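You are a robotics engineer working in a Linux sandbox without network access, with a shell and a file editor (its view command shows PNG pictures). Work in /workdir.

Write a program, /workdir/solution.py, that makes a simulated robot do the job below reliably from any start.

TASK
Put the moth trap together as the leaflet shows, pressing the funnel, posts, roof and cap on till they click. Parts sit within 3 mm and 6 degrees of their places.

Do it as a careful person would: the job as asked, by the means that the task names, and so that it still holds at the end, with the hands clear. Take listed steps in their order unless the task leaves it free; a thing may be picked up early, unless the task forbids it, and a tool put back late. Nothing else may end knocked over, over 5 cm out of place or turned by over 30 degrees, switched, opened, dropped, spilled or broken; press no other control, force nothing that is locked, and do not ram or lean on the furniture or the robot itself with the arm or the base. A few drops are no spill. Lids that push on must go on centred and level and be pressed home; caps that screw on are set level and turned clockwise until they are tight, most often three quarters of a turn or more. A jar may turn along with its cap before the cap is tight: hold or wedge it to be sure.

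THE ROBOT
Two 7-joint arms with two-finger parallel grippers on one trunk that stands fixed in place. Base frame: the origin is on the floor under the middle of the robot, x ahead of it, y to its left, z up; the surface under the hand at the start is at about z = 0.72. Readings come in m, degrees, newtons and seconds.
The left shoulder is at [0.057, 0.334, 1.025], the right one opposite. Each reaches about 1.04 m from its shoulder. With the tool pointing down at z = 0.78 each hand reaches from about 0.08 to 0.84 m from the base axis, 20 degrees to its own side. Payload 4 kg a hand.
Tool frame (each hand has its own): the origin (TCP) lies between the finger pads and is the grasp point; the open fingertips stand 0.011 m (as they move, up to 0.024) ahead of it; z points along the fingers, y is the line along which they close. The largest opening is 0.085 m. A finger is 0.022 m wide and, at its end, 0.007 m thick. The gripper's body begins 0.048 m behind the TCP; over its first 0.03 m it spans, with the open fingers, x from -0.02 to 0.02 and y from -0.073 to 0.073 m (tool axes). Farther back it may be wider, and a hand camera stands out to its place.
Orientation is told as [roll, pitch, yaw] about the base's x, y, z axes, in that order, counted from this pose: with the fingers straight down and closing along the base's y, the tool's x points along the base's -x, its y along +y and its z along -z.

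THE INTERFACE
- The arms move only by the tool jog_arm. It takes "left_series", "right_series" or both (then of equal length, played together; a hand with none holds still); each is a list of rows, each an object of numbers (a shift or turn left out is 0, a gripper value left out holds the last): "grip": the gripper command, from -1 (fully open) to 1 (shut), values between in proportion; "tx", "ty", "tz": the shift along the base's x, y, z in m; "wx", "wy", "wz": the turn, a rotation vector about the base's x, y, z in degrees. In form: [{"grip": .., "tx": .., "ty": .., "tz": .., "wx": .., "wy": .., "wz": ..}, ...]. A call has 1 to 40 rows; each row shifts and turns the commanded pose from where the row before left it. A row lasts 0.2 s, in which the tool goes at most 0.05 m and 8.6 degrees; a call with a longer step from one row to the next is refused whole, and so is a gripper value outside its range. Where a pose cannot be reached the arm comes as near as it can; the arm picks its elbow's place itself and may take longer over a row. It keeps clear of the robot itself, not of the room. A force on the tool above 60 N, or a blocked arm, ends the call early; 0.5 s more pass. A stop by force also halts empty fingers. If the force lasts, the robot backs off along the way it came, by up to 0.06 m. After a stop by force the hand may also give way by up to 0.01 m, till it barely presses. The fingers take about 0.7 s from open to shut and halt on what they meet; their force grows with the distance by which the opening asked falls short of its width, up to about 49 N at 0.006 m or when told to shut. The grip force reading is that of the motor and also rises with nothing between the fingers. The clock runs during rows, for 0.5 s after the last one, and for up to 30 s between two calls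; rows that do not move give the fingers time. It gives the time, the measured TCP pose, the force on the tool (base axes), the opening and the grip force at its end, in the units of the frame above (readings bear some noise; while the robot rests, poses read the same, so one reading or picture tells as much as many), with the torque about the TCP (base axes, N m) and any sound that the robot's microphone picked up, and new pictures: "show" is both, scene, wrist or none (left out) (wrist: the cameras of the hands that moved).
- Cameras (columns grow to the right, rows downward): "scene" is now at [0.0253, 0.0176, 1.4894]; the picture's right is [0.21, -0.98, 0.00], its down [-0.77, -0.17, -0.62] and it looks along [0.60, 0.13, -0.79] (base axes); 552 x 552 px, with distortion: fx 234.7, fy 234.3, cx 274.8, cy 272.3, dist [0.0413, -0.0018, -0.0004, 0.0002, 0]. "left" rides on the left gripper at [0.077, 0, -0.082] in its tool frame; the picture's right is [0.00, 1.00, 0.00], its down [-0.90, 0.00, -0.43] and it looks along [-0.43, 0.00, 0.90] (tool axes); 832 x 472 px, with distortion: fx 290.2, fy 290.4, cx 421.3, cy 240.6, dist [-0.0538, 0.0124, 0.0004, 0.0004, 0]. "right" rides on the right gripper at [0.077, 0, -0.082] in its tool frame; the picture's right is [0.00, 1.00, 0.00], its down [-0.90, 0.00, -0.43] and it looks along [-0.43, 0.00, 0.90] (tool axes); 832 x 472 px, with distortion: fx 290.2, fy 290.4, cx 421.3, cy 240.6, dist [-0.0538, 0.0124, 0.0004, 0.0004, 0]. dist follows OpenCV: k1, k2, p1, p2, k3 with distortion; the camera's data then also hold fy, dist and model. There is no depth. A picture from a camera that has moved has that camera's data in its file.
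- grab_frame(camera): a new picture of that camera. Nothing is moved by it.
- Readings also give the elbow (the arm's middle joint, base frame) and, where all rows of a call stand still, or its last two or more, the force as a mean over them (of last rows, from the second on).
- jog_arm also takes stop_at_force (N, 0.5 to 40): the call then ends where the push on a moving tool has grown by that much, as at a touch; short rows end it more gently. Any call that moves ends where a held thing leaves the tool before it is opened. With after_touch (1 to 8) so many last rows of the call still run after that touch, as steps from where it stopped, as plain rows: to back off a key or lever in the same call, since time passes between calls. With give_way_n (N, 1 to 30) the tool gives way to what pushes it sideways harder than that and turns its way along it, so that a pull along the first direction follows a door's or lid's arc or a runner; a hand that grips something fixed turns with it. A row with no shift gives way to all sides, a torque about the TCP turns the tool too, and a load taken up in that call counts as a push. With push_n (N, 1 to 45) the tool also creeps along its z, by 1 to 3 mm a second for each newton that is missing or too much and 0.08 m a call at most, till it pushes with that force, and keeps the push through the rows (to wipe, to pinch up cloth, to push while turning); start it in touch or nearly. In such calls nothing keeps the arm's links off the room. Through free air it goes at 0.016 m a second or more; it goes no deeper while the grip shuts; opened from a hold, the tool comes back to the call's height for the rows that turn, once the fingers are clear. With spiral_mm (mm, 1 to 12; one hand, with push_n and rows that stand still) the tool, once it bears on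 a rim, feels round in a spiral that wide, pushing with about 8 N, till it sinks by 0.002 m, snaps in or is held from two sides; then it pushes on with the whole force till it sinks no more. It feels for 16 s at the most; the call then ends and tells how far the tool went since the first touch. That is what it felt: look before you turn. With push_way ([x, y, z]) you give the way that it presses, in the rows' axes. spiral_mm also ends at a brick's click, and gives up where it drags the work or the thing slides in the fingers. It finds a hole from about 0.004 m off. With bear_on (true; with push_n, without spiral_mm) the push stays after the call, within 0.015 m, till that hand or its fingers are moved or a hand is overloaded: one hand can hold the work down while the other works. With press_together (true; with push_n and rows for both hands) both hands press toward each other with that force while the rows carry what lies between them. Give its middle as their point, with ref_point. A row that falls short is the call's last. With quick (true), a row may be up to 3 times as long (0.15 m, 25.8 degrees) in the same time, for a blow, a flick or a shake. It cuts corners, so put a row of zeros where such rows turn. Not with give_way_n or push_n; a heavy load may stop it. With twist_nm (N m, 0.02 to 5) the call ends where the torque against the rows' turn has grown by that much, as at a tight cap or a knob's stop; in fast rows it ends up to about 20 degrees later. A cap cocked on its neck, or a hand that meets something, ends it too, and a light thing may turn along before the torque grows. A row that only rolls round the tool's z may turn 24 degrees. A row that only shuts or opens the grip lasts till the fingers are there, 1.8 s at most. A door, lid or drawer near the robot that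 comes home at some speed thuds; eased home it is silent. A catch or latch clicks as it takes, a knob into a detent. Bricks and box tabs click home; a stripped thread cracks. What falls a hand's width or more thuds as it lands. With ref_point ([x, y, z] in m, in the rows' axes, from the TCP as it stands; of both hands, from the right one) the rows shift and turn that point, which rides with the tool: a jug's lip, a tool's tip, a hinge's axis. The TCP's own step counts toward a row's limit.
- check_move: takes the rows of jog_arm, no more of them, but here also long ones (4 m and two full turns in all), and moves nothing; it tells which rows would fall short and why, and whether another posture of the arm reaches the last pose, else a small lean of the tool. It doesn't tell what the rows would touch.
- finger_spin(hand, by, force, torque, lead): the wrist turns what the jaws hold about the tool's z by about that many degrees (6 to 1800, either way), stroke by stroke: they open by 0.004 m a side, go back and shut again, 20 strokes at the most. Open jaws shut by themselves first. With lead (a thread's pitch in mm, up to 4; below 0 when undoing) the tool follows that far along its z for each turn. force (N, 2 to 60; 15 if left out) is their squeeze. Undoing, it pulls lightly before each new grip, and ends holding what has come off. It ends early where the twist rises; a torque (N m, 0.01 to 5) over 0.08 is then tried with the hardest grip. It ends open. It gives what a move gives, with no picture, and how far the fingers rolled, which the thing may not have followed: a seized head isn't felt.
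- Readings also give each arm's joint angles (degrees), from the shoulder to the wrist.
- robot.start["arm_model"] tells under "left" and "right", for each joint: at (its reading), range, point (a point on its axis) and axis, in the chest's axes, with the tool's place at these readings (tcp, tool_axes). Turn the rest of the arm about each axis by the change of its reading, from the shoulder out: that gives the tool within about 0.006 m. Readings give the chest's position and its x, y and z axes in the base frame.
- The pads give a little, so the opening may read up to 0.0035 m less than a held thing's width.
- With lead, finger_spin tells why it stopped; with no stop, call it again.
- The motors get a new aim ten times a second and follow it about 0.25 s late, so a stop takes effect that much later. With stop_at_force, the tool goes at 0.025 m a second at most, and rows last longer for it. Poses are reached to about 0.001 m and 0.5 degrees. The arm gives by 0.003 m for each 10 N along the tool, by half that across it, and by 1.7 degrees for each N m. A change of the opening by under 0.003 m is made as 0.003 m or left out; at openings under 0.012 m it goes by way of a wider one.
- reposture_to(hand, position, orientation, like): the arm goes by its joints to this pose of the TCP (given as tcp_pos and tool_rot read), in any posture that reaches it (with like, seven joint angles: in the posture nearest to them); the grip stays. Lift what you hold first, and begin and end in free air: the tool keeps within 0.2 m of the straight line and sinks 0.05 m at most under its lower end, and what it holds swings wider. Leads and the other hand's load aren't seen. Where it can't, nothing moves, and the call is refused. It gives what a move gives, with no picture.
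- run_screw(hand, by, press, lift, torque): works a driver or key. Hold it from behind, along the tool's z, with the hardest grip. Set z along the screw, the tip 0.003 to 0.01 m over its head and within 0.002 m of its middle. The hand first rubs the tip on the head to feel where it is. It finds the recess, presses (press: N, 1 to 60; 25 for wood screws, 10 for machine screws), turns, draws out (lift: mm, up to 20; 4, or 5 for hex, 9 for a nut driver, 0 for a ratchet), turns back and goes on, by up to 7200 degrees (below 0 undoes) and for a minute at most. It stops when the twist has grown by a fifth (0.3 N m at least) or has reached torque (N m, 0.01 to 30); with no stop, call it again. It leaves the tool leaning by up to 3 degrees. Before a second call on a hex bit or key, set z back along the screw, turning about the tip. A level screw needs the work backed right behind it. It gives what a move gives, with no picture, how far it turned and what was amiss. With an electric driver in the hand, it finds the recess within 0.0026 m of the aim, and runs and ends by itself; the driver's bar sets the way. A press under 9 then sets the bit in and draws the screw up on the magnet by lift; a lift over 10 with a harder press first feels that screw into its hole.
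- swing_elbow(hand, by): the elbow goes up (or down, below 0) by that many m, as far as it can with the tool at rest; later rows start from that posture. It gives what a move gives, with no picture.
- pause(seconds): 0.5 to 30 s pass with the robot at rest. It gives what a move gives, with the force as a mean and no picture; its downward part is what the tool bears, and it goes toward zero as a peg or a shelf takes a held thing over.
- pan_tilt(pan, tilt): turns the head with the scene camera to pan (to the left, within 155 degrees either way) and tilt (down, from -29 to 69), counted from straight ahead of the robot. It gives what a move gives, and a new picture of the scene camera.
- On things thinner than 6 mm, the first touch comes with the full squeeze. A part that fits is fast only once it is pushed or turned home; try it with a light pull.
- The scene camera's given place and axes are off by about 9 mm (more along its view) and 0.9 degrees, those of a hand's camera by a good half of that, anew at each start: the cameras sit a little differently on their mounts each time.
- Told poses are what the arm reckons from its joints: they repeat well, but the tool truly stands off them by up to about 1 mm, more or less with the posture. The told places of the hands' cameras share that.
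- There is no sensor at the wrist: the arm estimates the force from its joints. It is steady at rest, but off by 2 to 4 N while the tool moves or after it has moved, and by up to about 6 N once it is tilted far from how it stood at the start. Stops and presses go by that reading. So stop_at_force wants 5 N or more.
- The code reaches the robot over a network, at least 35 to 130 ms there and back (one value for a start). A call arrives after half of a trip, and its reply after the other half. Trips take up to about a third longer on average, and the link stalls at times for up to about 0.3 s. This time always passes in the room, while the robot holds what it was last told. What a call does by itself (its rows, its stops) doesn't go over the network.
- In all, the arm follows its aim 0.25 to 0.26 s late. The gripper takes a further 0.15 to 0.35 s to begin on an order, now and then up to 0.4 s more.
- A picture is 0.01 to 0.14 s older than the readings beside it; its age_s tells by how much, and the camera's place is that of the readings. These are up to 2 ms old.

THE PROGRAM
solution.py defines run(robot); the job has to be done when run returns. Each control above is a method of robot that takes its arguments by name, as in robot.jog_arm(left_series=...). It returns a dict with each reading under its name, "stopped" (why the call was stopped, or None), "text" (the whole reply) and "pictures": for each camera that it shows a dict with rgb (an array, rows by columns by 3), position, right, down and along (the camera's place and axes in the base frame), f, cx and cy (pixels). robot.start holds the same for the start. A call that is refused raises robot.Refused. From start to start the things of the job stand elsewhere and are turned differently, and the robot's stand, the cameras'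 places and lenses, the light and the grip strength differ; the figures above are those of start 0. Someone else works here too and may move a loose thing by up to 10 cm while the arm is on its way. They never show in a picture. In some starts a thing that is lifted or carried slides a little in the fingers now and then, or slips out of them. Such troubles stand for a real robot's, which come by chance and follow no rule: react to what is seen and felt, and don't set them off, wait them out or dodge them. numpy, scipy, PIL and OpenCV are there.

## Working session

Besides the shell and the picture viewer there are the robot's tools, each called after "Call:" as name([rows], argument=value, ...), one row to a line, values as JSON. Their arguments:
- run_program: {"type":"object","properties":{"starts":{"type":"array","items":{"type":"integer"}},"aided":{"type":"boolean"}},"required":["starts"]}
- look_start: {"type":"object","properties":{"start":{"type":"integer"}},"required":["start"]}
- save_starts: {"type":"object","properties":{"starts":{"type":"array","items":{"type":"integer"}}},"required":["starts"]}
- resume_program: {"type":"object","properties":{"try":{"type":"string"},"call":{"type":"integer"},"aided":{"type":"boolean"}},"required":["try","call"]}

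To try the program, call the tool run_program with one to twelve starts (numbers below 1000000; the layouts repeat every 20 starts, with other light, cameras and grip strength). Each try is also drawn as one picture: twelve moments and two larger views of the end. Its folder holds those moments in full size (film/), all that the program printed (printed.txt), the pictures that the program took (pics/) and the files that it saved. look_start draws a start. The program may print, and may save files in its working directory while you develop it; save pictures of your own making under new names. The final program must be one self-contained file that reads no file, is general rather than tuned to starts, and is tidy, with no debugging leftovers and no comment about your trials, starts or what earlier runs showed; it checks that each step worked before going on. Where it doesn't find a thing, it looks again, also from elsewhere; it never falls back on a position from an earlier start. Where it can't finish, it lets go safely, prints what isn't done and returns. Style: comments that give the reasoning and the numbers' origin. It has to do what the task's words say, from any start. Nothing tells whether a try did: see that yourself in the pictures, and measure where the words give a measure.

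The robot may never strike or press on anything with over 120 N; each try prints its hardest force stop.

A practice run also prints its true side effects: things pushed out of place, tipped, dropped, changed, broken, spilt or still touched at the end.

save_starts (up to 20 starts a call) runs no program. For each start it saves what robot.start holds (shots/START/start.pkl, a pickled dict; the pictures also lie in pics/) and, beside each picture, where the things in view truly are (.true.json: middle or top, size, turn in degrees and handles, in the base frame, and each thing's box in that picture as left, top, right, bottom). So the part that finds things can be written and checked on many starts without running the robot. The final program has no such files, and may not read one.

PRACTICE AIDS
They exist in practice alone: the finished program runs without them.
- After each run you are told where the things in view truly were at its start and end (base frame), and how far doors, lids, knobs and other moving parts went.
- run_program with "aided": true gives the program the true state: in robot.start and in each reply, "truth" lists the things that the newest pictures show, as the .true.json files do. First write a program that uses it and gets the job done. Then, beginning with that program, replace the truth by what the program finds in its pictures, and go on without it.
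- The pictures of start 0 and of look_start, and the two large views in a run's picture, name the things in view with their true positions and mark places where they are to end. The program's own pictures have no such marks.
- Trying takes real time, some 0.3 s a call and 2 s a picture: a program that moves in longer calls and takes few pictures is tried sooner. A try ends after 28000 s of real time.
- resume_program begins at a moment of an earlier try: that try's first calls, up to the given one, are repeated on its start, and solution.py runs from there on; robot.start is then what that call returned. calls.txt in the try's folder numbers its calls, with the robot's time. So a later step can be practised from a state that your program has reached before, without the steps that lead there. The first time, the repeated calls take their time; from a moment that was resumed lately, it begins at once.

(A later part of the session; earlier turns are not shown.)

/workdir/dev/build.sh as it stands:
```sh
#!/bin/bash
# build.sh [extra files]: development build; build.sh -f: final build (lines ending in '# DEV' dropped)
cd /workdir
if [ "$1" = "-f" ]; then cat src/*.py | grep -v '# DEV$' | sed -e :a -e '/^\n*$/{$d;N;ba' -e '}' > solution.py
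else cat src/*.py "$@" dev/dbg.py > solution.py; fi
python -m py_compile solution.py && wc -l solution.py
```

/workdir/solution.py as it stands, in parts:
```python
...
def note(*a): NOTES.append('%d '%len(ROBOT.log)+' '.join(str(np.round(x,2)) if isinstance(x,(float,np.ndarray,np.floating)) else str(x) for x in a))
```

View /workdir/pics/m.png

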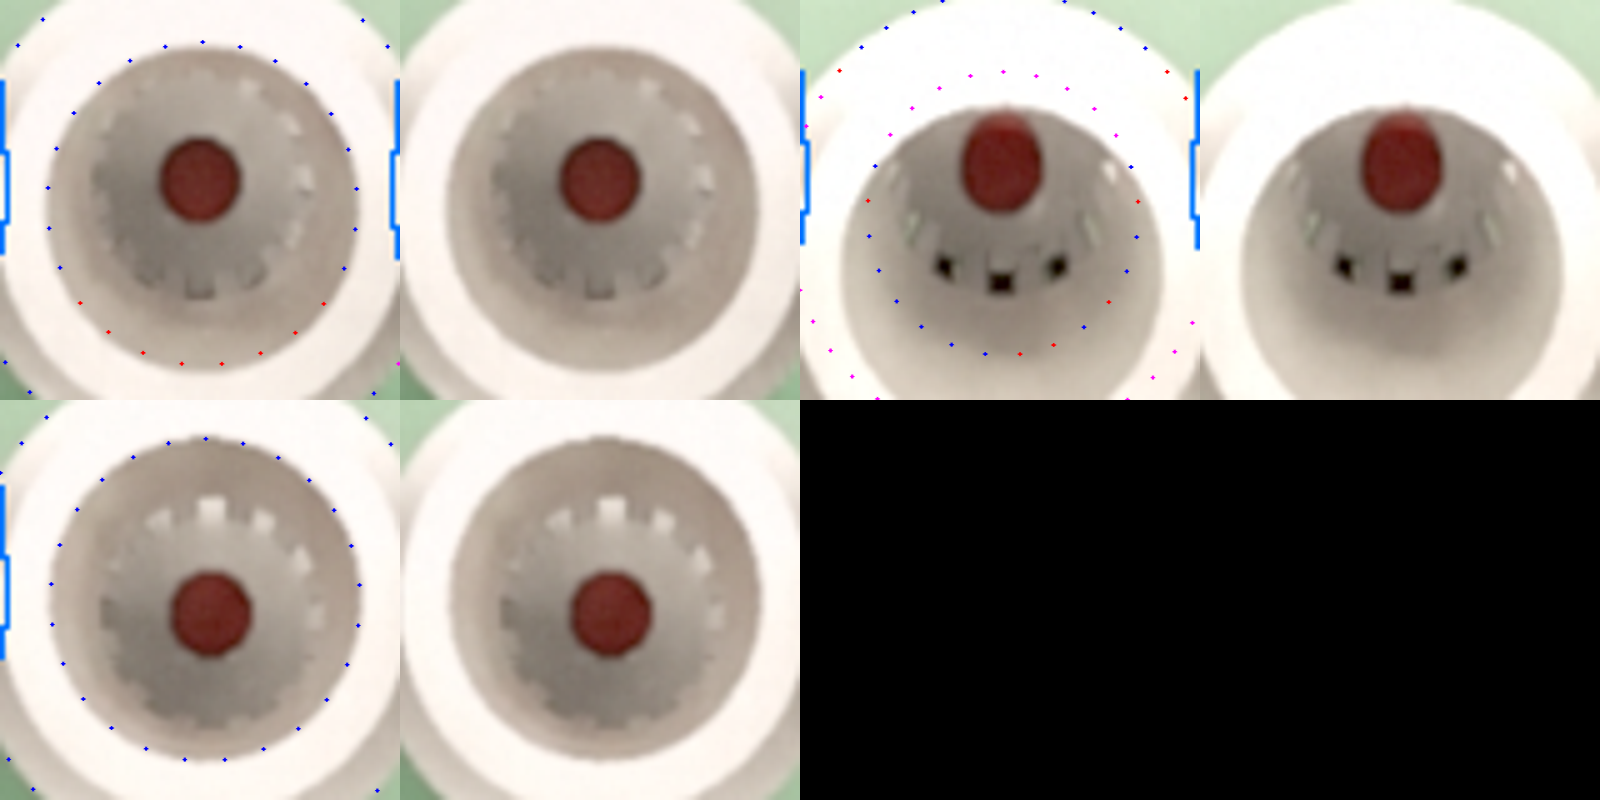

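```bash
cd /workdir && dev/build.sh -f && awk 'length>100{print FILENAME": "FNR}' solution.py; grep -c "note(\|DEV" solution.py; cp solution.py /tmp/final_v4.py; diff /tmp/final_v2.py solution.py
```

```text
1748 solution.py
0
832,833c832,833
< def orange_columns(views, known):
<     """The rack and the cage's stand, about 20 mm high: wherever most views see orange."""
---
> def orange_blocks(views, known):
>     """The rack and the cage's stand, each as columns 20 mm high: wherever most views see orange."""
839c839,840
<     return np.c_[cells[orange, :2], np.tile((0.008, TABLE + 0.02), (orange.sum(), 1))]
---
>     patches, count = label(orange.reshape(AREA.shape[:2]), np.ones((3, 3)))
>     return [np.insert(cells[patches.ravel() == k + 1], 2, 0.008, axis=1) for k in range(count)]
894c895,896
<     """Rows through the poses that start and end gently, within `stride` and 7 degrees a row."""
---
>     """Rows through the poses that start and end gently, within 7 degrees and `stride` a row. That
>     may be one length or one for each axis."""
897c899
<     lengths = np.hypot(norm(np.diff(poses[:, :3, 3], axis=0), axis=1) / stride,
---
>     lengths = np.hypot(norm(np.diff(poses[:, :3, 3], axis=0) / stride, axis=1),
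1008,1009c1010,1011
<         poses = [tool_pose(end[:3], end[3], end[4:]) for end in ends]
<         lifts = np.zeros(25)
---
>         poses = [tool_pose((*end[:2], 0), end[3], end[4:]) for end in ends]
>         z = np.r_[start[2, 3], np.full(23, ends[:, 2].min()), goal[2, 3]]
1012,1018c1014,1026
<             lifts[k] = np.max(0.02 + spheres[:, 3:] - above, initial=0,
<                               where=beside < spheres[:, 3:] + 0.025)
<         # A string pulled tight over the needed heights makes a smooth arch.
<         for i, j in itertools.combinations(range(25), 2):
<             lifts[i:j + 1] = np.maximum(lifts[i:j + 1], np.linspace(lifts[i], lifts[j], j - i + 1))
<         arch = [raised(T, lift) for T, lift in zip(poses, lifts)]
<         return [[start, arch[0]], arch, [arch[-1], goal]]
---
>             z[k] = np.max(0.02 + spheres[:, 3:] - above, initial=z[k],
>                           where=beside < spheres[:, 3:] + 0.025)
>         if self.held:
>             # What falls from high up bounces far. So a load climbs only where it has to, by 2 in 1,
>             # and is up one step early.
>             steps = np.abs(np.arange(25) - np.arange(25)[:, None]) - 1
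>             z = np.max(z - 2 * norm(ends[1, :2] - ends[0, :2]) * np.maximum(steps, 0), axis=1)
>         else:
>             # A string pulled tight over the needed heights makes a smooth arch.
>             for i, j in itertools.combinations(range(25), 2):
>                 z[i:j + 1] = np.maximum(z[i:j + 1], np.linspace(z[i], z[j], j - i + 1))
>         across = [raised(T, height) for T, height in zip(poses, z)]
>         return [[start, across[0]], across, [across[-1], goal]]
1033c1041
<         """Someone may have moved things, so as a rule keep above the tallest of the small parts."""
---
>         """Someone may have moved the small things, so keep above a floor as high as they are."""
1035c1043,1044
<         stride = 0.03 if self.held else 0.045       # a row may be 0.05 long; a load goes slower
---
>         # A row may be 0.05 long. A round part that falls rolls on as fast as it went sideways.
>         stride = (0.015, 0.015, 0.03) if self.held else 0.045
1172a1182,1193
> def block_grips(block, thing):
>     """Take a block for a box. Returns the way square off the face at which the thing lies, and
>     (tool pose, gap) for grips across the box with the fingertips 8 mm over the table."""
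>     middle, size, yaw = cv2.minAreaRect(np.float32(block[:, :2]))
>     sides = [(shift(*middle, TABLE) @ turn(z=yaw + 90 * k), *np.roll(size, k)) for k in range(4)]
>     facing = max(sides, key=lambda side: apply(inv(side[0]), thing.middle)[0] - side[1] / 2)[0]
>     return -facing[:3, 0], [
>         (box @ shift(along, 0, 0.008 + fingertip(width)) @ pose(DOWNWARD), width + OPENING)
>         for box, length, width in sides if width < WIDEST - 0.01
>         for along in np.linspace(-1, 1, 7) * max(length / 2 - 0.025, 0)]
> 
> 
1237c1258,1259
<         self.blocks = np.zeros((0, 4))
---
>         self.blocks = []            # the rack and the stand
>         self.block_moved = False
1248c1270,1272
<         return np.concatenate([self.blocks] + [thing.columns() for thing in self.things(without)])
---
>         columns = [thing.columns() for thing in self.things(without)]
>         columns += [block for block in self.blocks if block is not without]
>         return np.concatenate([np.zeros((0, 4)), *columns])
1267c1291,1293
<     def travel(self, hand, goal, **options):
---
>     def travel(self, hand, goal):
>         """A load goes low: over the cage while that is on the table, then over its stand, which is
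>         26 mm high. The trap, which a fall would topple, only just leaves the table."""
1269c1295,1297
<         hand.travel(goal, self.columns(), **options)
---
>         cage_is_left = any(part.shape is CAGE for part in self.todo[1:])
>         tallest = CAGE.height if cage_is_left or not hand.held else 0.026
>         hand.travel(goal, self.columns(), floor=TABLE if self.holds_trap else TABLE + tallest)
1292c1320
<             self.blocks = orange_columns(views, self.things())
---
>             self.blocks = orange_blocks(views, self.things())
1393,1394c1421,1422
<     def set_down(self, hand, tool, **options):
<         self.travel(hand, raised(tool, 0.02), **options)
---
>     def set_down(self, hand, tool):
>         self.travel(hand, raised(tool, 0.02))
1415c1443
<             self.set_down(hand, plan.goal @ inv(hand.held.T), floor=TABLE)
---
>             self.set_down(hand, plan.goal @ inv(hand.held.T))
1423a1452,1479
>     def move_block(self, thing):
>         """A part that has rolled against the rack or the stand leaves no room for a finger. Draw
>         that block 30 mm away, once only, as 50 mm are allowed; returns whether it could."""
>         near = [block for block in self.blocks
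>                 if clearance(np.eye(4), rim_spheres(thing), block) < 0.02]
>         if self.block_moved or not near:
>             return False
>         block = max(near, key=len)
>         way, grips = block_grips(block, thing)
>         away = shift(*way * 0.03)
>         options = [(effort(hand, tool, 0.08) + crowding(tool, spheres, self.columns(block))
>                     + crowding(away @ tool, spheres, self.trap.columns()), hand, tool, gap)
>                    for tool, gap in grips for spheres in [hand_spheres(gap)] for hand in self.hands]
>         cost, hand, tool, gap = min(options, key=lambda option: option[0], default=[np.inf] * 4)
>         if cost == np.inf:
>             return False
>         hand.set_gap(gap)
>         self.travel(hand, raised(tool, 0.07))
>         if hand.feel_down(0.07):
>             raise Setback('the fingers met something on their way down')
>         hand.set_gap(0)
>         if hand.gap > 0.03:         # the rack is 44 mm wide and the stand 52 mm
>             self.block_moved = True
>             hand.jog(rows_along([hand.tool, away @ hand.tool], 0.005), stop_at_force=10)
>         hand.set_gap(gap)
>         hand.move(raised(hand.tool, 0.07))
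>         return self.block_moved
> 
1438a1495,1496
>         if plan is None and self.move_block(thing):
>             raise Setback('it was too near the rack or the stand, which has now been moved')
```

Call:
run_program(starts=[300,301,302,303,304,305,306,307,308,309])

```text
start 300: the program ran to its end; ended at 562 s after 334 calls; force stops 0; side effects: none; picture: runs/051_start300/film.png
truly, at the start (base frame, m): trap bucket middle [0.66, 0.1, 0.77], turned -90.0 degrees; lure cage middle [0.678, 0.452, 0.756], turned -112.0 degrees; trap funnel middle [0.523, 0.3, 0.754], turned -62.0 degrees; trap post middle [0.522, -0.111, 0.758], turned -73.0 degrees; trap post middle [0.536, -0.159, 0.758], turned -73.0 degrees; trap post middle [0.55, -0.207, 0.758], turned -73.0 degrees; trap roof middle [0.742, -0.116, 0.733], turned 173.0 degrees; cage cap middle [0.59, 0.568, 0.728], turned 16.0 degrees; post rack middle [0.536, -0.159, 0.73], turned -73.0 degrees; cage stand middle [0.59, 0.48, 0.733], turned -90.0 degrees
truly, at the end (base frame, m): trap bucket middle [0.43, 0.04, 0.77], turned -87.0 degrees; lure cage middle [0.43, 0.04, 0.924], turned -169.0 degrees; trap funnel middle [0.43, 0.04, 0.845], turned -134.0 degrees; trap post middle [0.444, 0.098, 0.897], turned -13.0 degrees; trap post middle [0.473, 0.0, 0.897], turned -42.0 degrees; trap post middle [0.374, 0.024, 0.897], turned -28.0 degrees; trap roof middle [0.43, 0.04, 0.928], turned -133.0 degrees; cage cap middle [0.43, 0.04, 0.962], turned -32.0 degrees; cage stand middle [0.59, 0.48, 0.733], turned -90.0 degrees
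post 1: it slipped out of the fingers
The moth trap is put together.

start 301: the program ran to its end; ended at 445 s after 262 calls; force stops 0; side effects: none; picture: runs/051_start301/film.png
truly, at the start (base frame, m): trap bucket middle [0.73, -0.154, 0.77], turned -113.0 degrees; lure cage middle [0.792, 0.211, 0.756], turned 122.0 degrees; trap funnel middle [0.61, 0.067, 0.754], turned -64.0 degrees; trap post middle [0.444, -0.169, 0.758], turned -76.0 degrees; trap post middle [0.456, -0.218, 0.758], turned -76.0 degrees; trap post middle [0.468, -0.266, 0.758], turned -76.0 degrees; trap roof middle [0.649, -0.396, 0.733], turned -155.0 degrees; cage cap middle [0.78, 0.052, 0.728], turned -66.0 degrees; cage stand middle [0.59, 0.33, 0.733], turned -90.0 degrees; post rack middle [0.456, -0.218, 0.73], turned -76.0 degrees
truly, at the end (base frame, m): trap bucket middle [0.412, -0.002, 0.77], turned -73.0 degrees; lure cage middle [0.412, -0.002, 0.924], turned 33.0 degrees; trap funnel middle [0.412, -0.002, 0.845], turned -79.0 degrees; trap post middle [0.393, -0.057, 0.897], turned -95.0 degrees; trap roof middle [0.412, -0.002, 0.928], turned -79.0 degrees; cage cap middle [0.412, -0.002, 0.962], turned -146.0 degrees; cage stand middle [0.59, 0.33, 0.733], turned -90.0 degrees; post rack middle [0.456, -0.218, 0.73], turned -76.0 degrees
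The moth trap is put together.

start 302: the program ran to its end; ended at 413 s after 257 calls; force stops 0; side effects: none; picture: runs/051_start302/film.png
truly, at the start (base frame, m): trap bucket middle [0.456, 0.029, 0.77], turned 160.0 degrees; lure cage middle [0.785, 0.421, 0.756], turned 72.0 degrees; trap funnel middle [0.492, 0.249, 0.754], turned -8.0 degrees; trap post middle [0.508, -0.163, 0.758], turned -71.0 degrees; trap post middle [0.524, -0.21, 0.758], turned -71.0 degrees; trap post middle [0.54, -0.258, 0.758], turned -71.0 degrees; trap roof middle [0.725, -0.233, 0.733], turned 71.0 degrees; cage cap middle [0.635, 0.479, 0.728], turned -21.0 degrees; post rack middle [0.524, -0.21, 0.73], turned -71.0 degrees; cage stand middle [0.54, 0.43, 0.733], turned -90.0 degrees
truly, at the end (base frame, m): trap bucket middle [0.454, 0.029, 0.77], turned 160.0 degrees; lure cage middle [0.454, 0.029, 0.924], turned -19.0 degrees; trap funnel middle [0.454, 0.029, 0.845], turned 0.0 degrees; trap post middle [0.506, -0.001, 0.897], turned -56.0 degrees; trap post middle [0.403, -0.001, 0.897], turned -40.0 degrees; trap post middle [0.454, 0.088, 0.897], turned -22.0 degrees; trap roof middle [0.454, 0.029, 0.928], turned 120.0 degrees; cage cap middle [0.454, 0.029, 0.962], turned -75.0 degrees; cage stand middle [0.54, 0.43, 0.733], turned -90.0 degrees; post rack middle [0.523, -0.211, 0.73], turned -71.0 degrees
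The moth trap is put together.

start 303: the program ran to its end; ended at 393 s after 236 calls; force stops 0; side effects: none; picture: runs/051_start303/film.png
truly, at the start (base frame, m): trap bucket middle [0.428, -0.122, 0.77], turned 108.0 degrees; lure cage middle [0.664, -0.001, 0.756], turned 171.0 degrees; trap funnel middle [0.567, 0.153, 0.754], turned 93.0 degrees; trap post middle [0.43, -0.298, 0.758], turned -74.0 degrees; trap post middle [0.444, -0.346, 0.758], turned -74.0 degrees; trap post middle [0.457, -0.395, 0.758], turned -74.0 degrees; trap roof middle [0.676, -0.326, 0.733], turned -90.0 degrees; cage cap middle [0.425, 0.016, 0.728], turned -180.0 degrees; post rack middle [0.444, -0.346, 0.73], turned -74.0 degrees
truly, at the end (base frame, m): trap bucket middle [0.427, -0.123, 0.77], turned 109.0 degrees; lure cage middle [0.427, -0.123, 0.924], turned 124.0 degrees; trap funnel middle [0.427, -0.123, 0.845], turned 41.0 degrees; trap post middle [0.389, -0.079, 0.897], turned -78.0 degrees; trap post middle [0.485, -0.113, 0.897], turned -50.0 degrees; trap post middle [0.407, -0.179, 0.897], turned -34.0 degrees; trap roof middle [0.427, -0.123, 0.928], turned -79.0 degrees; cage cap middle [0.427, -0.123, 0.962], turned 176.0 degrees; post rack middle [0.444, -0.346, 0.73], turned -74.0 degrees; cage stand middle [0.54, 0.28, 0.733], turned -90.0 degrees
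The moth trap is put together.

start 304: the program ran to its end; ended at 468 s after 285 calls; force stops 0; side effects: none; picture: runs/051_start304/film.png
truly, at the start (base frame, m): trap bucket middle [0.693, 0.06, 0.77], turned -173.0 degrees; lure cage middle [0.772, 0.485, 0.756], turned -168.0 degrees; trap funnel middle [0.688, 0.258, 0.754], turned 4.0 degrees; trap post middle [0.647, -0.085, 0.758], turned -106.0 degrees; trap post middle [0.634, -0.133, 0.758], turned -106.0 degrees; trap post middle [0.621, -0.181, 0.758], turned -106.0 degrees; trap roof middle [0.879, -0.245, 0.733], turned 6.0 degrees; cage cap middle [0.585, 0.451, 0.728], turned -155.0 degrees; post rack middle [0.634, -0.133, 0.73], turned -106.0 degrees
truly, at the end (base frame, m): trap bucket middle [0.467, -0.003, 0.77], turned -175.0 degrees; lure cage middle [0.467, -0.004, 0.924], turned 77.0 degrees; trap funnel middle [0.467, -0.003, 0.845], turned -74.0 degrees; trap post middle [0.425, 0.038, 0.897], turned -90.0 degrees; trap post middle [0.524, 0.013, 0.897], turned -90.0 degrees; trap post middle [0.453, -0.06, 0.897], turned -90.0 degrees; trap roof middle [0.467, -0.003, 0.928], turned 46.0 degrees; cage cap middle [0.467, -0.004, 0.962], turned 145.0 degrees; cage stand middle [0.69, 0.48, 0.733], turned -90.0 degrees
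The moth trap is put together.

start 305: the program ran to its end; ended at 437 s after 262 calls; force stops 0; side effects: none; picture: runs/051_start305/film.png
truly, at the start (base frame, m): trap bucket middle [0.586, -0.123, 0.77], turned 94.0 degrees; lure cage middle [0.734, 0.29, 0.756], turned -145.0 degrees; trap funnel middle [0.586, 0.128, 0.754], turned -88.0 degrees; trap post middle [0.416, -0.172, 0.758], turned -112.0 degrees; trap post middle [0.397, -0.218, 0.758], turned -112.0 degrees; trap post middle [0.379, -0.265, 0.758], turned -112.0 degrees; trap roof middle [0.643, -0.424, 0.733], turned -172.0 degrees; cage cap middle [0.368, -0.013, 0.728], turned -2.0 degrees; cage stand middle [0.54, 0.28, 0.733], turned -90.0 degrees; post rack middle [0.397, -0.218, 0.73], turned -112.0 degrees; leaflet middle [0.909, -0.025, 0.853], turned -94.0 degrees
truly, at the end (base frame, m): trap bucket middle [0.502, -0.042, 0.77], turned 93.0 degrees; lure cage middle [0.502, -0.042, 0.924], turned 169.0 degrees; trap funnel middle [0.502, -0.042, 0.845], turned -75.0 degrees; trap post middle [0.46, 0.0, 0.897], turned -82.0 degrees; trap post middle [0.488, -0.099, 0.897], turned -97.0 degrees; trap roof middle [0.502, -0.042, 0.928], turned -74.0 degrees; cage cap middle [0.502, -0.042, 0.962], turned -2.0 degrees; cage stand middle [0.54, 0.28, 0.733], turned -90.0 degrees; post rack middle [0.397, -0.218, 0.73], turned -112.0 degrees
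The moth trap is put together.

start 306: the program ran to its end; ended at 655 s after 348 calls; force stops 0; side effects: none; picture: runs/051_start306/film.png
truly, at the start (base frame, m): trap bucket middle [0.499, 0.045, 0.77], turned 96.0 degrees; lure cage middle [0.647, 0.3, 0.756], turned -156.0 degrees; trap funnel middle [0.424, 0.302, 0.754], turned 163.0 degrees; trap post middle [0.58, -0.086, 0.758], turned -85.0 degrees; trap post middle [0.584, -0.136, 0.758], turned -85.0 degrees; trap post middle [0.589, -0.186, 0.758], turned -85.0 degrees; trap roof middle [0.842, -0.191, 0.733], turned 177.0 degrees; cage cap middle [0.721, 0.388, 0.728], turned -26.0 degrees; post rack middle [0.584, -0.136, 0.73], turned -85.0 degrees
truly, at the end (base frame, m): trap bucket middle [0.5, 0.042, 0.77], turned 96.0 degrees; lure cage middle [0.5, 0.041, 0.924], turned 176.0 degrees; trap funnel middle [0.5, 0.042, 0.845], turned 179.0 degrees; trap post middle [0.499, -0.017, 0.897], turned -41.0 degrees; trap post middle [0.449, 0.072, 0.897], turned -56.0 degrees; trap roof middle [0.5, 0.042, 0.928], turned -61.0 degrees; cage cap middle [0.5, 0.041, 0.962], turned -31.0 degrees; cage stand middle [0.54, 0.48, 0.733], turned -90.0 degrees
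funnel: it is not where it was
funnel: it slipped out of the fingers
post 1: the fingers met something on their way down
The moth trap is put together.

start 307: the program ran to its end; ended at 659 s after 361 calls; force stops 0; side effects: none; picture: runs/051_start307/film.png
truly, at the start (base frame, m): trap bucket middle [0.722, 0.054, 0.77], turned 145.0 degrees; lure cage middle [0.74, 0.303, 0.756], turned 128.0 degrees; trap funnel middle [0.445, 0.075, 0.754], turned 50.0 degrees; trap post middle [0.633, -0.3, 0.758], turned -79.0 degrees; trap post middle [0.643, -0.349, 0.758], turned -79.0 degrees; trap post middle [0.653, -0.398, 0.758], turned -79.0 degrees; trap roof middle [0.873, -0.393, 0.733], turned -7.0 degrees; cage cap middle [0.538, 0.317, 0.728], turned -130.0 degrees; post rack middle [0.643, -0.349, 0.73], turned -79.0 degrees; cage stand middle [0.64, 0.33, 0.733], turned -90.0 degrees
truly, at the end (base frame, m): trap bucket middle [0.397, -0.122, 0.77], turned 122.0 degrees; lure cage middle [0.396, -0.122, 0.924], turned 12.0 degrees; trap funnel middle [0.397, -0.122, 0.845], turned 41.0 degrees; trap post middle [0.358, -0.077, 0.897], turned -37.0 degrees; trap post middle [0.377, -0.177, 0.897], turned -53.0 degrees; trap post middle [0.455, -0.111, 0.897], turned -53.0 degrees; trap roof middle [0.397, -0.122, 0.928], turned 41.0 degrees; cage cap middle [0.396, -0.122, 0.962], turned -150.0 degrees; post rack middle [0.643, -0.349, 0.73], turned -78.0 degrees; cage stand middle [0.64, 0.33, 0.733], turned -90.0 degrees
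roof: it slipped out of the fingers
lure cage: it slipped out of the fingers
The moth trap is put together.

start 308: the program ran to its end; ended at 537 s after 294 calls; force stops 0; side effects: none; picture: runs/051_start308/film.png
truly, at the start (base frame, m): trap bucket middle [0.606, -0.063, 0.77], turned 14.0 degrees; lure cage middle [0.561, 0.128, 0.756], turned -147.0 degrees; trap funnel middle [0.718, 0.189, 0.754], turned -11.0 degrees; trap post middle [0.605, -0.231, 0.758], turned -94.0 degrees; trap post middle [0.601, -0.281, 0.758], turned -94.0 degrees; trap post middle [0.597, -0.331, 0.758], turned -94.0 degrees; trap roof middle [0.797, -0.309, 0.733], turned -91.0 degrees; cage cap middle [0.558, 0.249, 0.728], turned 143.0 degrees; cage stand middle [0.64, 0.38, 0.733], turned -90.0 degrees; post rack middle [0.601, -0.281, 0.73], turned -94.0 degrees
truly, at the end (base frame, m): trap bucket middle [0.461, -0.01, 0.77], turned 16.0 degrees; lure cage middle [0.461, -0.011, 0.924], turned 138.0 degrees; trap funnel middle [0.461, -0.01, 0.845], turned -75.0 degrees; trap post middle [0.518, 0.006, 0.897], turned -80.0 degrees; trap post middle [0.419, 0.031, 0.897], turned -49.0 degrees; trap post middle [0.446, -0.067, 0.897], turned -94.0 degrees; trap roof middle [0.461, -0.01, 0.928], turned -75.0 degrees; cage cap middle [0.461, -0.011, 0.962], turned 113.0 degrees; cage stand middle [0.64, 0.38, 0.733], turned -90.0 degrees; post rack middle [0.601, -0.281, 0.73], turned -94.0 degrees
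bucket: the bucket is not to be seen
funnel: it has shifted in the fingers
The moth trap is put together.

start 309: the program ran to its end; ended at 443 s after 271 calls; force stops 0; side effects: none; picture: runs/051_start309/film.png
truly, at the start (base frame, m): trap bucket middle [0.701, 0.124, 0.77], turned 30.0 degrees; lure cage middle [0.521, 0.279, 0.756], turned -170.0 degrees; trap funnel middle [0.736, 0.344, 0.754], turned 10.0 degrees; trap post middle [0.556, -0.079, 0.758], turned -112.0 degrees; trap post middle [0.537, -0.126, 0.758], turned -112.0 degrees; trap post middle [0.518, -0.172, 0.758], turned -112.0 degrees; trap roof middle [0.725, -0.197, 0.733], turned 148.0 degrees; cage cap middle [0.775, 0.485, 0.728], turned -119.0 degrees; post rack middle [0.537, -0.126, 0.73], turned -112.0 degrees; cage stand middle [0.59, 0.48, 0.733], turned -90.0 degrees
truly, at the end (base frame, m): trap bucket middle [0.427, 0.039, 0.77], turned 9.0 degrees; lure cage middle [0.427, 0.038, 0.924], turned 158.0 degrees; trap funnel middle [0.427, 0.039, 0.845], turned -65.0 degrees; trap post middle [0.378, 0.072, 0.897], turned -57.0 degrees; trap post middle [0.48, 0.064, 0.897], turned -88.0 degrees; trap post middle [0.422, -0.02, 0.897], turned -87.0 degrees; trap roof middle [0.427, 0.039, 0.928], turned 175.0 degrees; cage cap middle [0.427, 0.038, 0.962], turned 132.0 degrees; cage stand middle [0.59, 0.48, 0.733], turned -90.0 degrees
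The moth trap is put together.
```

```bash
cd /workdir && cmp solution.py /tmp/final_v4.py && echo same && wc -l solution.py && grep -n -i -E "truth|open\(|pickle|DEV|start [0-9]|run 0|trial" solution.py | head
```

```text
same
1748 solution.py
613:        trial = Thing(thing.shape, displaced(thing.T, step * amount, pivot))
615:                    for edges in (Edges(view, trial, others) for view in views))
624:    trial = Thing(thing.shape, T, thing.doubt, thing.pivot)
625:    adjust([trial], [view], (6, 4, 2.5, 2))
626:    return trial.merit
810:    hand, trials = view.hand, []
815:        trials.append((score, hand.mount @ shift(*across, 0)))
816:    hand.mount = max(trials, key=lambda trial: trial[0])[1]
```

Call:
run_program(starts=[310,311,312,313,314,315,316,317,318,319])

```text
start 310: the program ran to its end; ended at 468 s after 272 calls; force stops 0; side effects: none; picture: runs/052_start310/film.png
truly, at the start (base frame, m): trap bucket middle [0.613, -0.169, 0.77], turned -8.0 degrees; lure cage middle [0.844, 0.338, 0.756], turned 100.0 degrees; trap funnel middle [0.686, 0.153, 0.754], turned 4.0 degrees; trap post middle [0.517, -0.291, 0.758], turned -91.0 degrees; trap post middle [0.516, -0.341, 0.758], turned -91.0 degrees; trap post middle [0.515, -0.391, 0.758], turned -91.0 degrees; trap roof middle [0.703, -0.427, 0.733], turned -129.0 degrees; cage cap middle [0.653, -0.018, 0.728], turned 92.0 degrees; post rack middle [0.516, -0.341, 0.73], turned -91.0 degrees; cage stand middle [0.64, 0.28, 0.733], turned -90.0 degrees
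truly, at the end (base frame, m): trap bucket middle [0.46, -0.009, 0.77], turned 14.0 degrees; lure cage middle [0.46, -0.008, 0.924], turned -12.0 degrees; trap funnel middle [0.46, -0.009, 0.845], turned -69.0 degrees; trap post middle [0.515, 0.013, 0.897], turned -55.0 degrees; trap post middle [0.451, -0.067, 0.897], turned -54.0 degrees; trap roof middle [0.46, -0.009, 0.928], turned -69.0 degrees; cage cap middle [0.46, -0.008, 0.962], turned 129.0 degrees; post rack middle [0.516, -0.341, 0.73], turned -91.0 degrees; cage stand middle [0.64, 0.28, 0.733], turned -90.0 degrees
The moth trap is put together.

start 311: the program ran to its end; ended at 540 s after 306 calls; force stops 0; side effects: none; picture: runs/052_start311/film.png
truly, at the start (base frame, m): trap bucket middle [0.669, 0.081, 0.77], turned -70.0 degrees; lure cage middle [0.53, 0.107, 0.756], turned -121.0 degrees; trap funnel middle [0.384, 0.147, 0.754], turned 167.0 degrees; trap post middle [0.443, -0.073, 0.758], turned -81.0 degrees; trap post middle [0.451, -0.123, 0.758], turned -81.0 degrees; trap post middle [0.459, -0.172, 0.758], turned -81.0 degrees; trap roof middle [0.638, -0.164, 0.733], turned 34.0 degrees; cage cap middle [0.806, 0.467, 0.728], turned 38.0 degrees; cage stand middle [0.59, 0.38, 0.733], turned -90.0 degrees; post rack middle [0.451, -0.123, 0.73], turned -81.0 degrees
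truly, at the end (base frame, m): trap bucket middle [0.385, 0.073, 0.77], turned -73.0 degrees; lure cage middle [0.384, 0.073, 0.924], turned 125.0 degrees; trap funnel middle [0.385, 0.073, 0.845], turned 177.0 degrees; trap post middle [0.382, 0.014, 0.897], turned -98.0 degrees; trap post middle [0.335, 0.105, 0.897], turned -48.0 degrees; trap roof middle [0.385, 0.073, 0.928], turned 57.0 degrees; cage cap middle [0.384, 0.073, 0.962], turned 40.0 degrees; cage stand middle [0.59, 0.38, 0.733], turned -90.0 degrees
bucket: it slipped out of the fingers
The moth trap is put together.

start 312: the program ran to its end; ended at 436 s after 271 calls; force stops 0; side effects: none; picture: runs/052_start312/film.png
truly, at the start (base frame, m): trap bucket middle [0.555, -0.086, 0.77], turned 32.0 degrees; lure cage middle [0.419, 0.316, 0.756], turned -82.0 degrees; trap funnel middle [0.445, 0.131, 0.754], turned -72.0 degrees; trap post middle [0.53, -0.267, 0.758], turned -113.0 degrees; trap post middle [0.51, -0.313, 0.758], turned -113.0 degrees; trap post middle [0.49, -0.359, 0.758], turned -113.0 degrees; trap roof middle [0.701, -0.399, 0.733], turned 4.0 degrees; cage cap middle [0.649, 0.312, 0.728], turned 75.0 degrees; post rack middle [0.51, -0.313, 0.73], turned -113.0 degrees; cage stand middle [0.54, 0.28, 0.733], turned -90.0 degrees
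truly, at the end (base frame, m): trap bucket middle [0.418, -0.082, 0.77], turned 31.0 degrees; lure cage middle [0.417, -0.082, 0.924], turned -129.0 degrees; trap funnel middle [0.418, -0.082, 0.845], turned -75.0 degrees; trap post middle [0.376, -0.04, 0.897], turned -84.0 degrees; trap post middle [0.475, -0.066, 0.897], turned -83.0 degrees; trap post middle [0.402, -0.138, 0.897], turned -83.0 degrees; trap roof middle [0.418, -0.082, 0.928], turned 45.0 degrees; cage cap middle [0.417, -0.082, 0.962], turned 30.0 degrees; post rack middle [0.51, -0.313, 0.73], turned -113.0 degrees; cage stand middle [0.54, 0.28, 0.733], turned -90.0 degrees
The moth trap is put together.

start 313: the program ran to its end; ended at 456 s after 262 calls; force stops 0; side effects: none; picture: runs/052_start313/film.png
truly, at the start (base frame, m): trap bucket middle [0.574, -0.082, 0.77], turned 132.0 degrees; lure cage middle [0.761, 0.297, 0.756], turned 155.0 degrees; trap funnel middle [0.596, 0.153, 0.754], turned -96.0 degrees; trap post middle [0.485, -0.294, 0.758], turned -113.0 degrees; trap post middle [0.466, -0.34, 0.758], turned -113.0 degrees; trap post middle [0.446, -0.386, 0.758], turned -113.0 degrees; trap roof middle [0.639, -0.316, 0.733], turned 4.0 degrees; cage cap middle [0.471, 0.297, 0.728], turned 0.0 degrees; post rack middle [0.466, -0.34, 0.73], turned -113.0 degrees; cage stand middle [0.54, 0.28, 0.733], turned -90.0 degrees
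truly, at the end (base frame, m): trap bucket middle [0.451, -0.019, 0.77], turned 114.0 degrees; lure cage middle [0.45, -0.019, 0.924], turned 47.0 degrees; trap funnel middle [0.451, -0.019, 0.845], turned -123.0 degrees; trap post middle [0.5, -0.051, 0.897], turned -86.0 degrees; trap post middle [0.454, 0.04, 0.897], turned -70.0 degrees; trap post middle [0.398, -0.045, 0.897], turned -56.0 degrees; trap roof middle [0.451, -0.019, 0.928], turned -3.0 degrees; cage cap middle [0.45, -0.019, 0.962], turned -123.0 degrees; post rack middle [0.465, -0.34, 0.73], turned -112.0 degrees; cage stand middle [0.54, 0.28, 0.733], turned -90.0 degrees
The moth trap is put together.

start 314: the program ran to its end; ended at 399 s after 256 calls; force stops 0; side effects: none; picture: runs/052_start314/film.png
truly, at the start (base frame, m): trap bucket middle [0.397, -0.126, 0.77], turned -77.0 degrees; lure cage middle [0.519, 0.035, 0.756], turned 132.0 degrees; trap funnel middle [0.658, 0.019, 0.754], turned 111.0 degrees; trap post middle [0.467, -0.299, 0.758], turned -100.0 degrees; trap post middle [0.459, -0.348, 0.758], turned -100.0 degrees; trap post middle [0.45, -0.398, 0.758], turned -100.0 degrees; trap roof middle [0.675, -0.198, 0.733], turned -90.0 degrees; cage cap middle [0.337, 0.179, 0.728], turned -139.0 degrees; post rack middle [0.459, -0.348, 0.73], turned -100.0 degrees; cage stand middle [0.54, 0.28, 0.733], turned -90.0 degrees
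truly, at the end (base frame, m): trap bucket middle [0.396, -0.124, 0.77], turned -74.0 degrees; lure cage middle [0.396, -0.123, 0.924], turned 124.0 degrees; trap funnel middle [0.396, -0.124, 0.845], turned 123.0 degrees; trap roof middle [0.396, -0.124, 0.928], turned -117.0 degrees; cage cap middle [0.396, -0.123, 0.962], turned -166.0 degrees; post rack middle [0.459, -0.348, 0.73], turned -100.0 degrees; cage stand middle [0.54, 0.28, 0.733], turned -90.0 degrees
The moth trap is put together.

start 315: the program ran to its end; ended at 449 s after 266 calls; force stops 0; side effects: none; picture: runs/052_start315/film.png
truly, at the start (base frame, m): trap bucket middle [0.695, -0.089, 0.77], turned -107.0 degrees; lure cage middle [0.681, 0.442, 0.756], turned -54.0 degrees; trap funnel middle [0.552, 0.118, 0.754], turned -79.0 degrees; trap post middle [0.489, -0.182, 0.758], turned -61.0 degrees; trap post middle [0.513, -0.225, 0.758], turned -61.0 degrees; trap post middle [0.537, -0.269, 0.758], turned -61.0 degrees; trap roof middle [0.752, -0.357, 0.733], turned -80.0 degrees; cage cap middle [0.832, 0.041, 0.728], turned -142.0 degrees; post rack middle [0.513, -0.225, 0.73], turned -61.0 degrees; cage stand middle [0.64, 0.33, 0.733], turned -90.0 degrees
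truly, at the end (base frame, m): trap bucket middle [0.41, -0.04, 0.77], turned -107.0 degrees; lure cage middle [0.41, -0.04, 0.924], turned -117.0 degrees; trap funnel middle [0.41, -0.04, 0.845], turned -75.0 degrees; trap post middle [0.395, -0.097, 0.897], turned -16.0 degrees; trap post middle [0.368, 0.001, 0.897], turned -31.0 degrees; trap roof middle [0.41, -0.04, 0.928], turned -75.0 degrees; cage cap middle [0.41, -0.04, 0.962], turned -127.0 degrees; post rack middle [0.513, -0.226, 0.73], turned -61.0 degrees; cage stand middle [0.64, 0.33, 0.733], turned -90.0 degrees
The moth trap is put together.

start 316: the program ran to its end; ended at 438 s after 262 calls; force stops 0; side effects: none; picture: runs/052_start316/film.png
truly, at the start (base frame, m): trap bucket middle [0.652, -0.018, 0.77], turned 178.0 degrees; lure cage middle [0.803, 0.188, 0.756], turned 58.0 degrees; trap funnel middle [0.629, 0.23, 0.754], turned 16.0 degrees; trap post middle [0.52, -0.097, 0.758], turned -83.0 degrees; trap post middle [0.526, -0.146, 0.758], turned -83.0 degrees; trap post middle [0.532, -0.196, 0.758], turned -83.0 degrees; trap roof middle [0.724, -0.267, 0.733], turned -119.0 degrees; cage cap middle [0.841, 0.293, 0.728], turned -126.0 degrees; post rack middle [0.526, -0.146, 0.73], turned -83.0 degrees
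truly, at the end (base frame, m): trap bucket middle [0.431, 0.049, 0.77], turned -164.0 degrees; lure cage middle [0.431, 0.049, 0.924], turned -11.0 degrees; trap funnel middle [0.431, 0.049, 0.845], turned -70.0 degrees; trap post middle [0.386, 0.087, 0.897], turned -18.0 degrees; trap post middle [0.421, -0.009, 0.897], turned -64.0 degrees; trap roof middle [0.431, 0.049, 0.928], turned -70.0 degrees; cage cap middle [0.431, 0.049, 0.962], turned 149.0 degrees; cage stand middle [0.59, 0.43, 0.733], turned -90.0 degrees
The moth trap is put together.

start 317: the program ran to its end; ended at 438 s after 269 calls; force stops 0; side effects: none; picture: runs/052_start317/film.png
truly, at the start (base frame, m): trap bucket middle [0.684, -0.162, 0.77], turned -75.0 degrees; lure cage middle [0.638, 0.202, 0.756], turned -81.0 degrees; trap funnel middle [0.66, 0.04, 0.754], turned -13.0 degrees; trap post middle [0.436, -0.2, 0.758], turned -59.0 degrees; trap post middle [0.461, -0.243, 0.758], turned -59.0 degrees; trap post middle [0.487, -0.286, 0.758], turned -59.0 degrees; trap roof middle [0.627, -0.473, 0.733], turned -89.0 degrees; cage cap middle [0.835, 0.189, 0.728], turned 74.0 degrees; post rack middle [0.461, -0.243, 0.73], turned -59.0 degrees; cage stand middle [0.59, 0.28, 0.733], turned -90.0 degrees
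truly, at the end (base frame, m): trap bucket middle [0.452, -0.02, 0.77], turned -54.0 degrees; lure cage middle [0.452, -0.021, 0.924], turned -108.0 degrees; trap funnel middle [0.452, -0.02, 0.845], turned -69.0 degrees; trap post middle [0.442, -0.078, 0.897], turned -39.0 degrees; trap post middle [0.507, 0.001, 0.897], turned -25.0 degrees; trap roof middle [0.452, -0.02, 0.928], turned -69.0 degrees; cage cap middle [0.452, -0.021, 0.962], turned -26.0 degrees; post rack middle [0.461, -0.243, 0.73], turned -59.0 degrees; cage stand middle [0.59, 0.28, 0.733], turned -90.0 degrees
The moth trap is put together.

start 318: the program ran to its end; ended at 445 s after 271 calls; force stops 0; side effects: none; picture: runs/052_start318/film.png
truly, at the start (base frame, m): trap bucket middle [0.574, -0.036, 0.77], turned -125.0 degrees; lure cage middle [0.605, 0.428, 0.756], turned 164.0 degrees; trap funnel middle [0.643, 0.235, 0.754], turned 153.0 degrees; trap post middle [0.617, -0.194, 0.758], turned -82.0 degrees; trap post middle [0.624, -0.243, 0.758], turned -82.0 degrees; trap post middle [0.631, -0.293, 0.758], turned -82.0 degrees; trap roof middle [0.826, -0.149, 0.733], turned 60.0 degrees; cage cap middle [0.654, 0.49, 0.728], turned -72.0 degrees; post rack middle [0.624, -0.243, 0.73], turned -82.0 degrees
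truly, at the end (base frame, m): trap bucket middle [0.468, -0.002, 0.77], turned -124.0 degrees; lure cage middle [0.467, -0.002, 0.924], turned 103.0 degrees; trap funnel middle [0.468, -0.002, 0.845], turned 165.0 degrees; trap post middle [0.525, 0.013, 0.897], turned -69.0 degrees; trap post middle [0.452, -0.059, 0.897], turned -67.0 degrees; trap post middle [0.427, 0.04, 0.897], turned -36.0 degrees; trap roof middle [0.468, -0.002, 0.928], turned 164.0 degrees; cage cap middle [0.467, -0.002, 0.962], turned -133.0 degrees; cage stand middle [0.69, 0.38, 0.733], turned -90.0 degrees; post rack middle [0.624, -0.243, 0.73], turned -82.0 degrees
The moth trap is put together.

start 319: the program ran to its end; ended at 436 s after 271 calls; force stops 0; side effects: none; picture: runs/052_start319/film.png
truly, at the start (base frame, m): trap bucket middle [0.643, 0.02, 0.77], turned -3.0 degrees; lure cage middle [0.767, 0.232, 0.756], turned -66.0 degrees; trap funnel middle [0.583, 0.215, 0.754], turned 180.0 degrees; trap post middle [0.444, -0.098, 0.758], turned -90.0 degrees; trap post middle [0.445, -0.148, 0.758], turned -90.0 degrees; trap post middle [0.445, -0.198, 0.758], turned -90.0 degrees; trap roof middle [0.604, -0.211, 0.733], turned 77.0 degrees; cage cap middle [0.447, 0.361, 0.728], turned -170.0 degrees; post rack middle [0.445, -0.148, 0.73], turned -90.0 degrees; cage stand middle [0.54, 0.38, 0.733], turned -90.0 degrees
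truly, at the end (base frame, m): trap bucket middle [0.427, 0.048, 0.77], turned 17.0 degrees; lure cage middle [0.426, 0.047, 0.924], turned -152.0 degrees; trap funnel middle [0.427, 0.048, 0.845], turned 171.0 degrees; trap post middle [0.417, -0.011, 0.897], turned -99.0 degrees; trap post middle [0.482, 0.068, 0.897], turned -70.0 degrees; trap post middle [0.381, 0.085, 0.897], turned -54.0 degrees; trap roof middle [0.427, 0.048, 0.928], turned 171.0 degrees; cage cap middle [0.426, 0.047, 0.962], turned -175.0 degrees; cage stand middle [0.54, 0.38, 0.733], turned -90.0 degrees; post rack middle [0.444, -0.148, 0.73], turned -90.0 degrees
The moth trap is put together.
```

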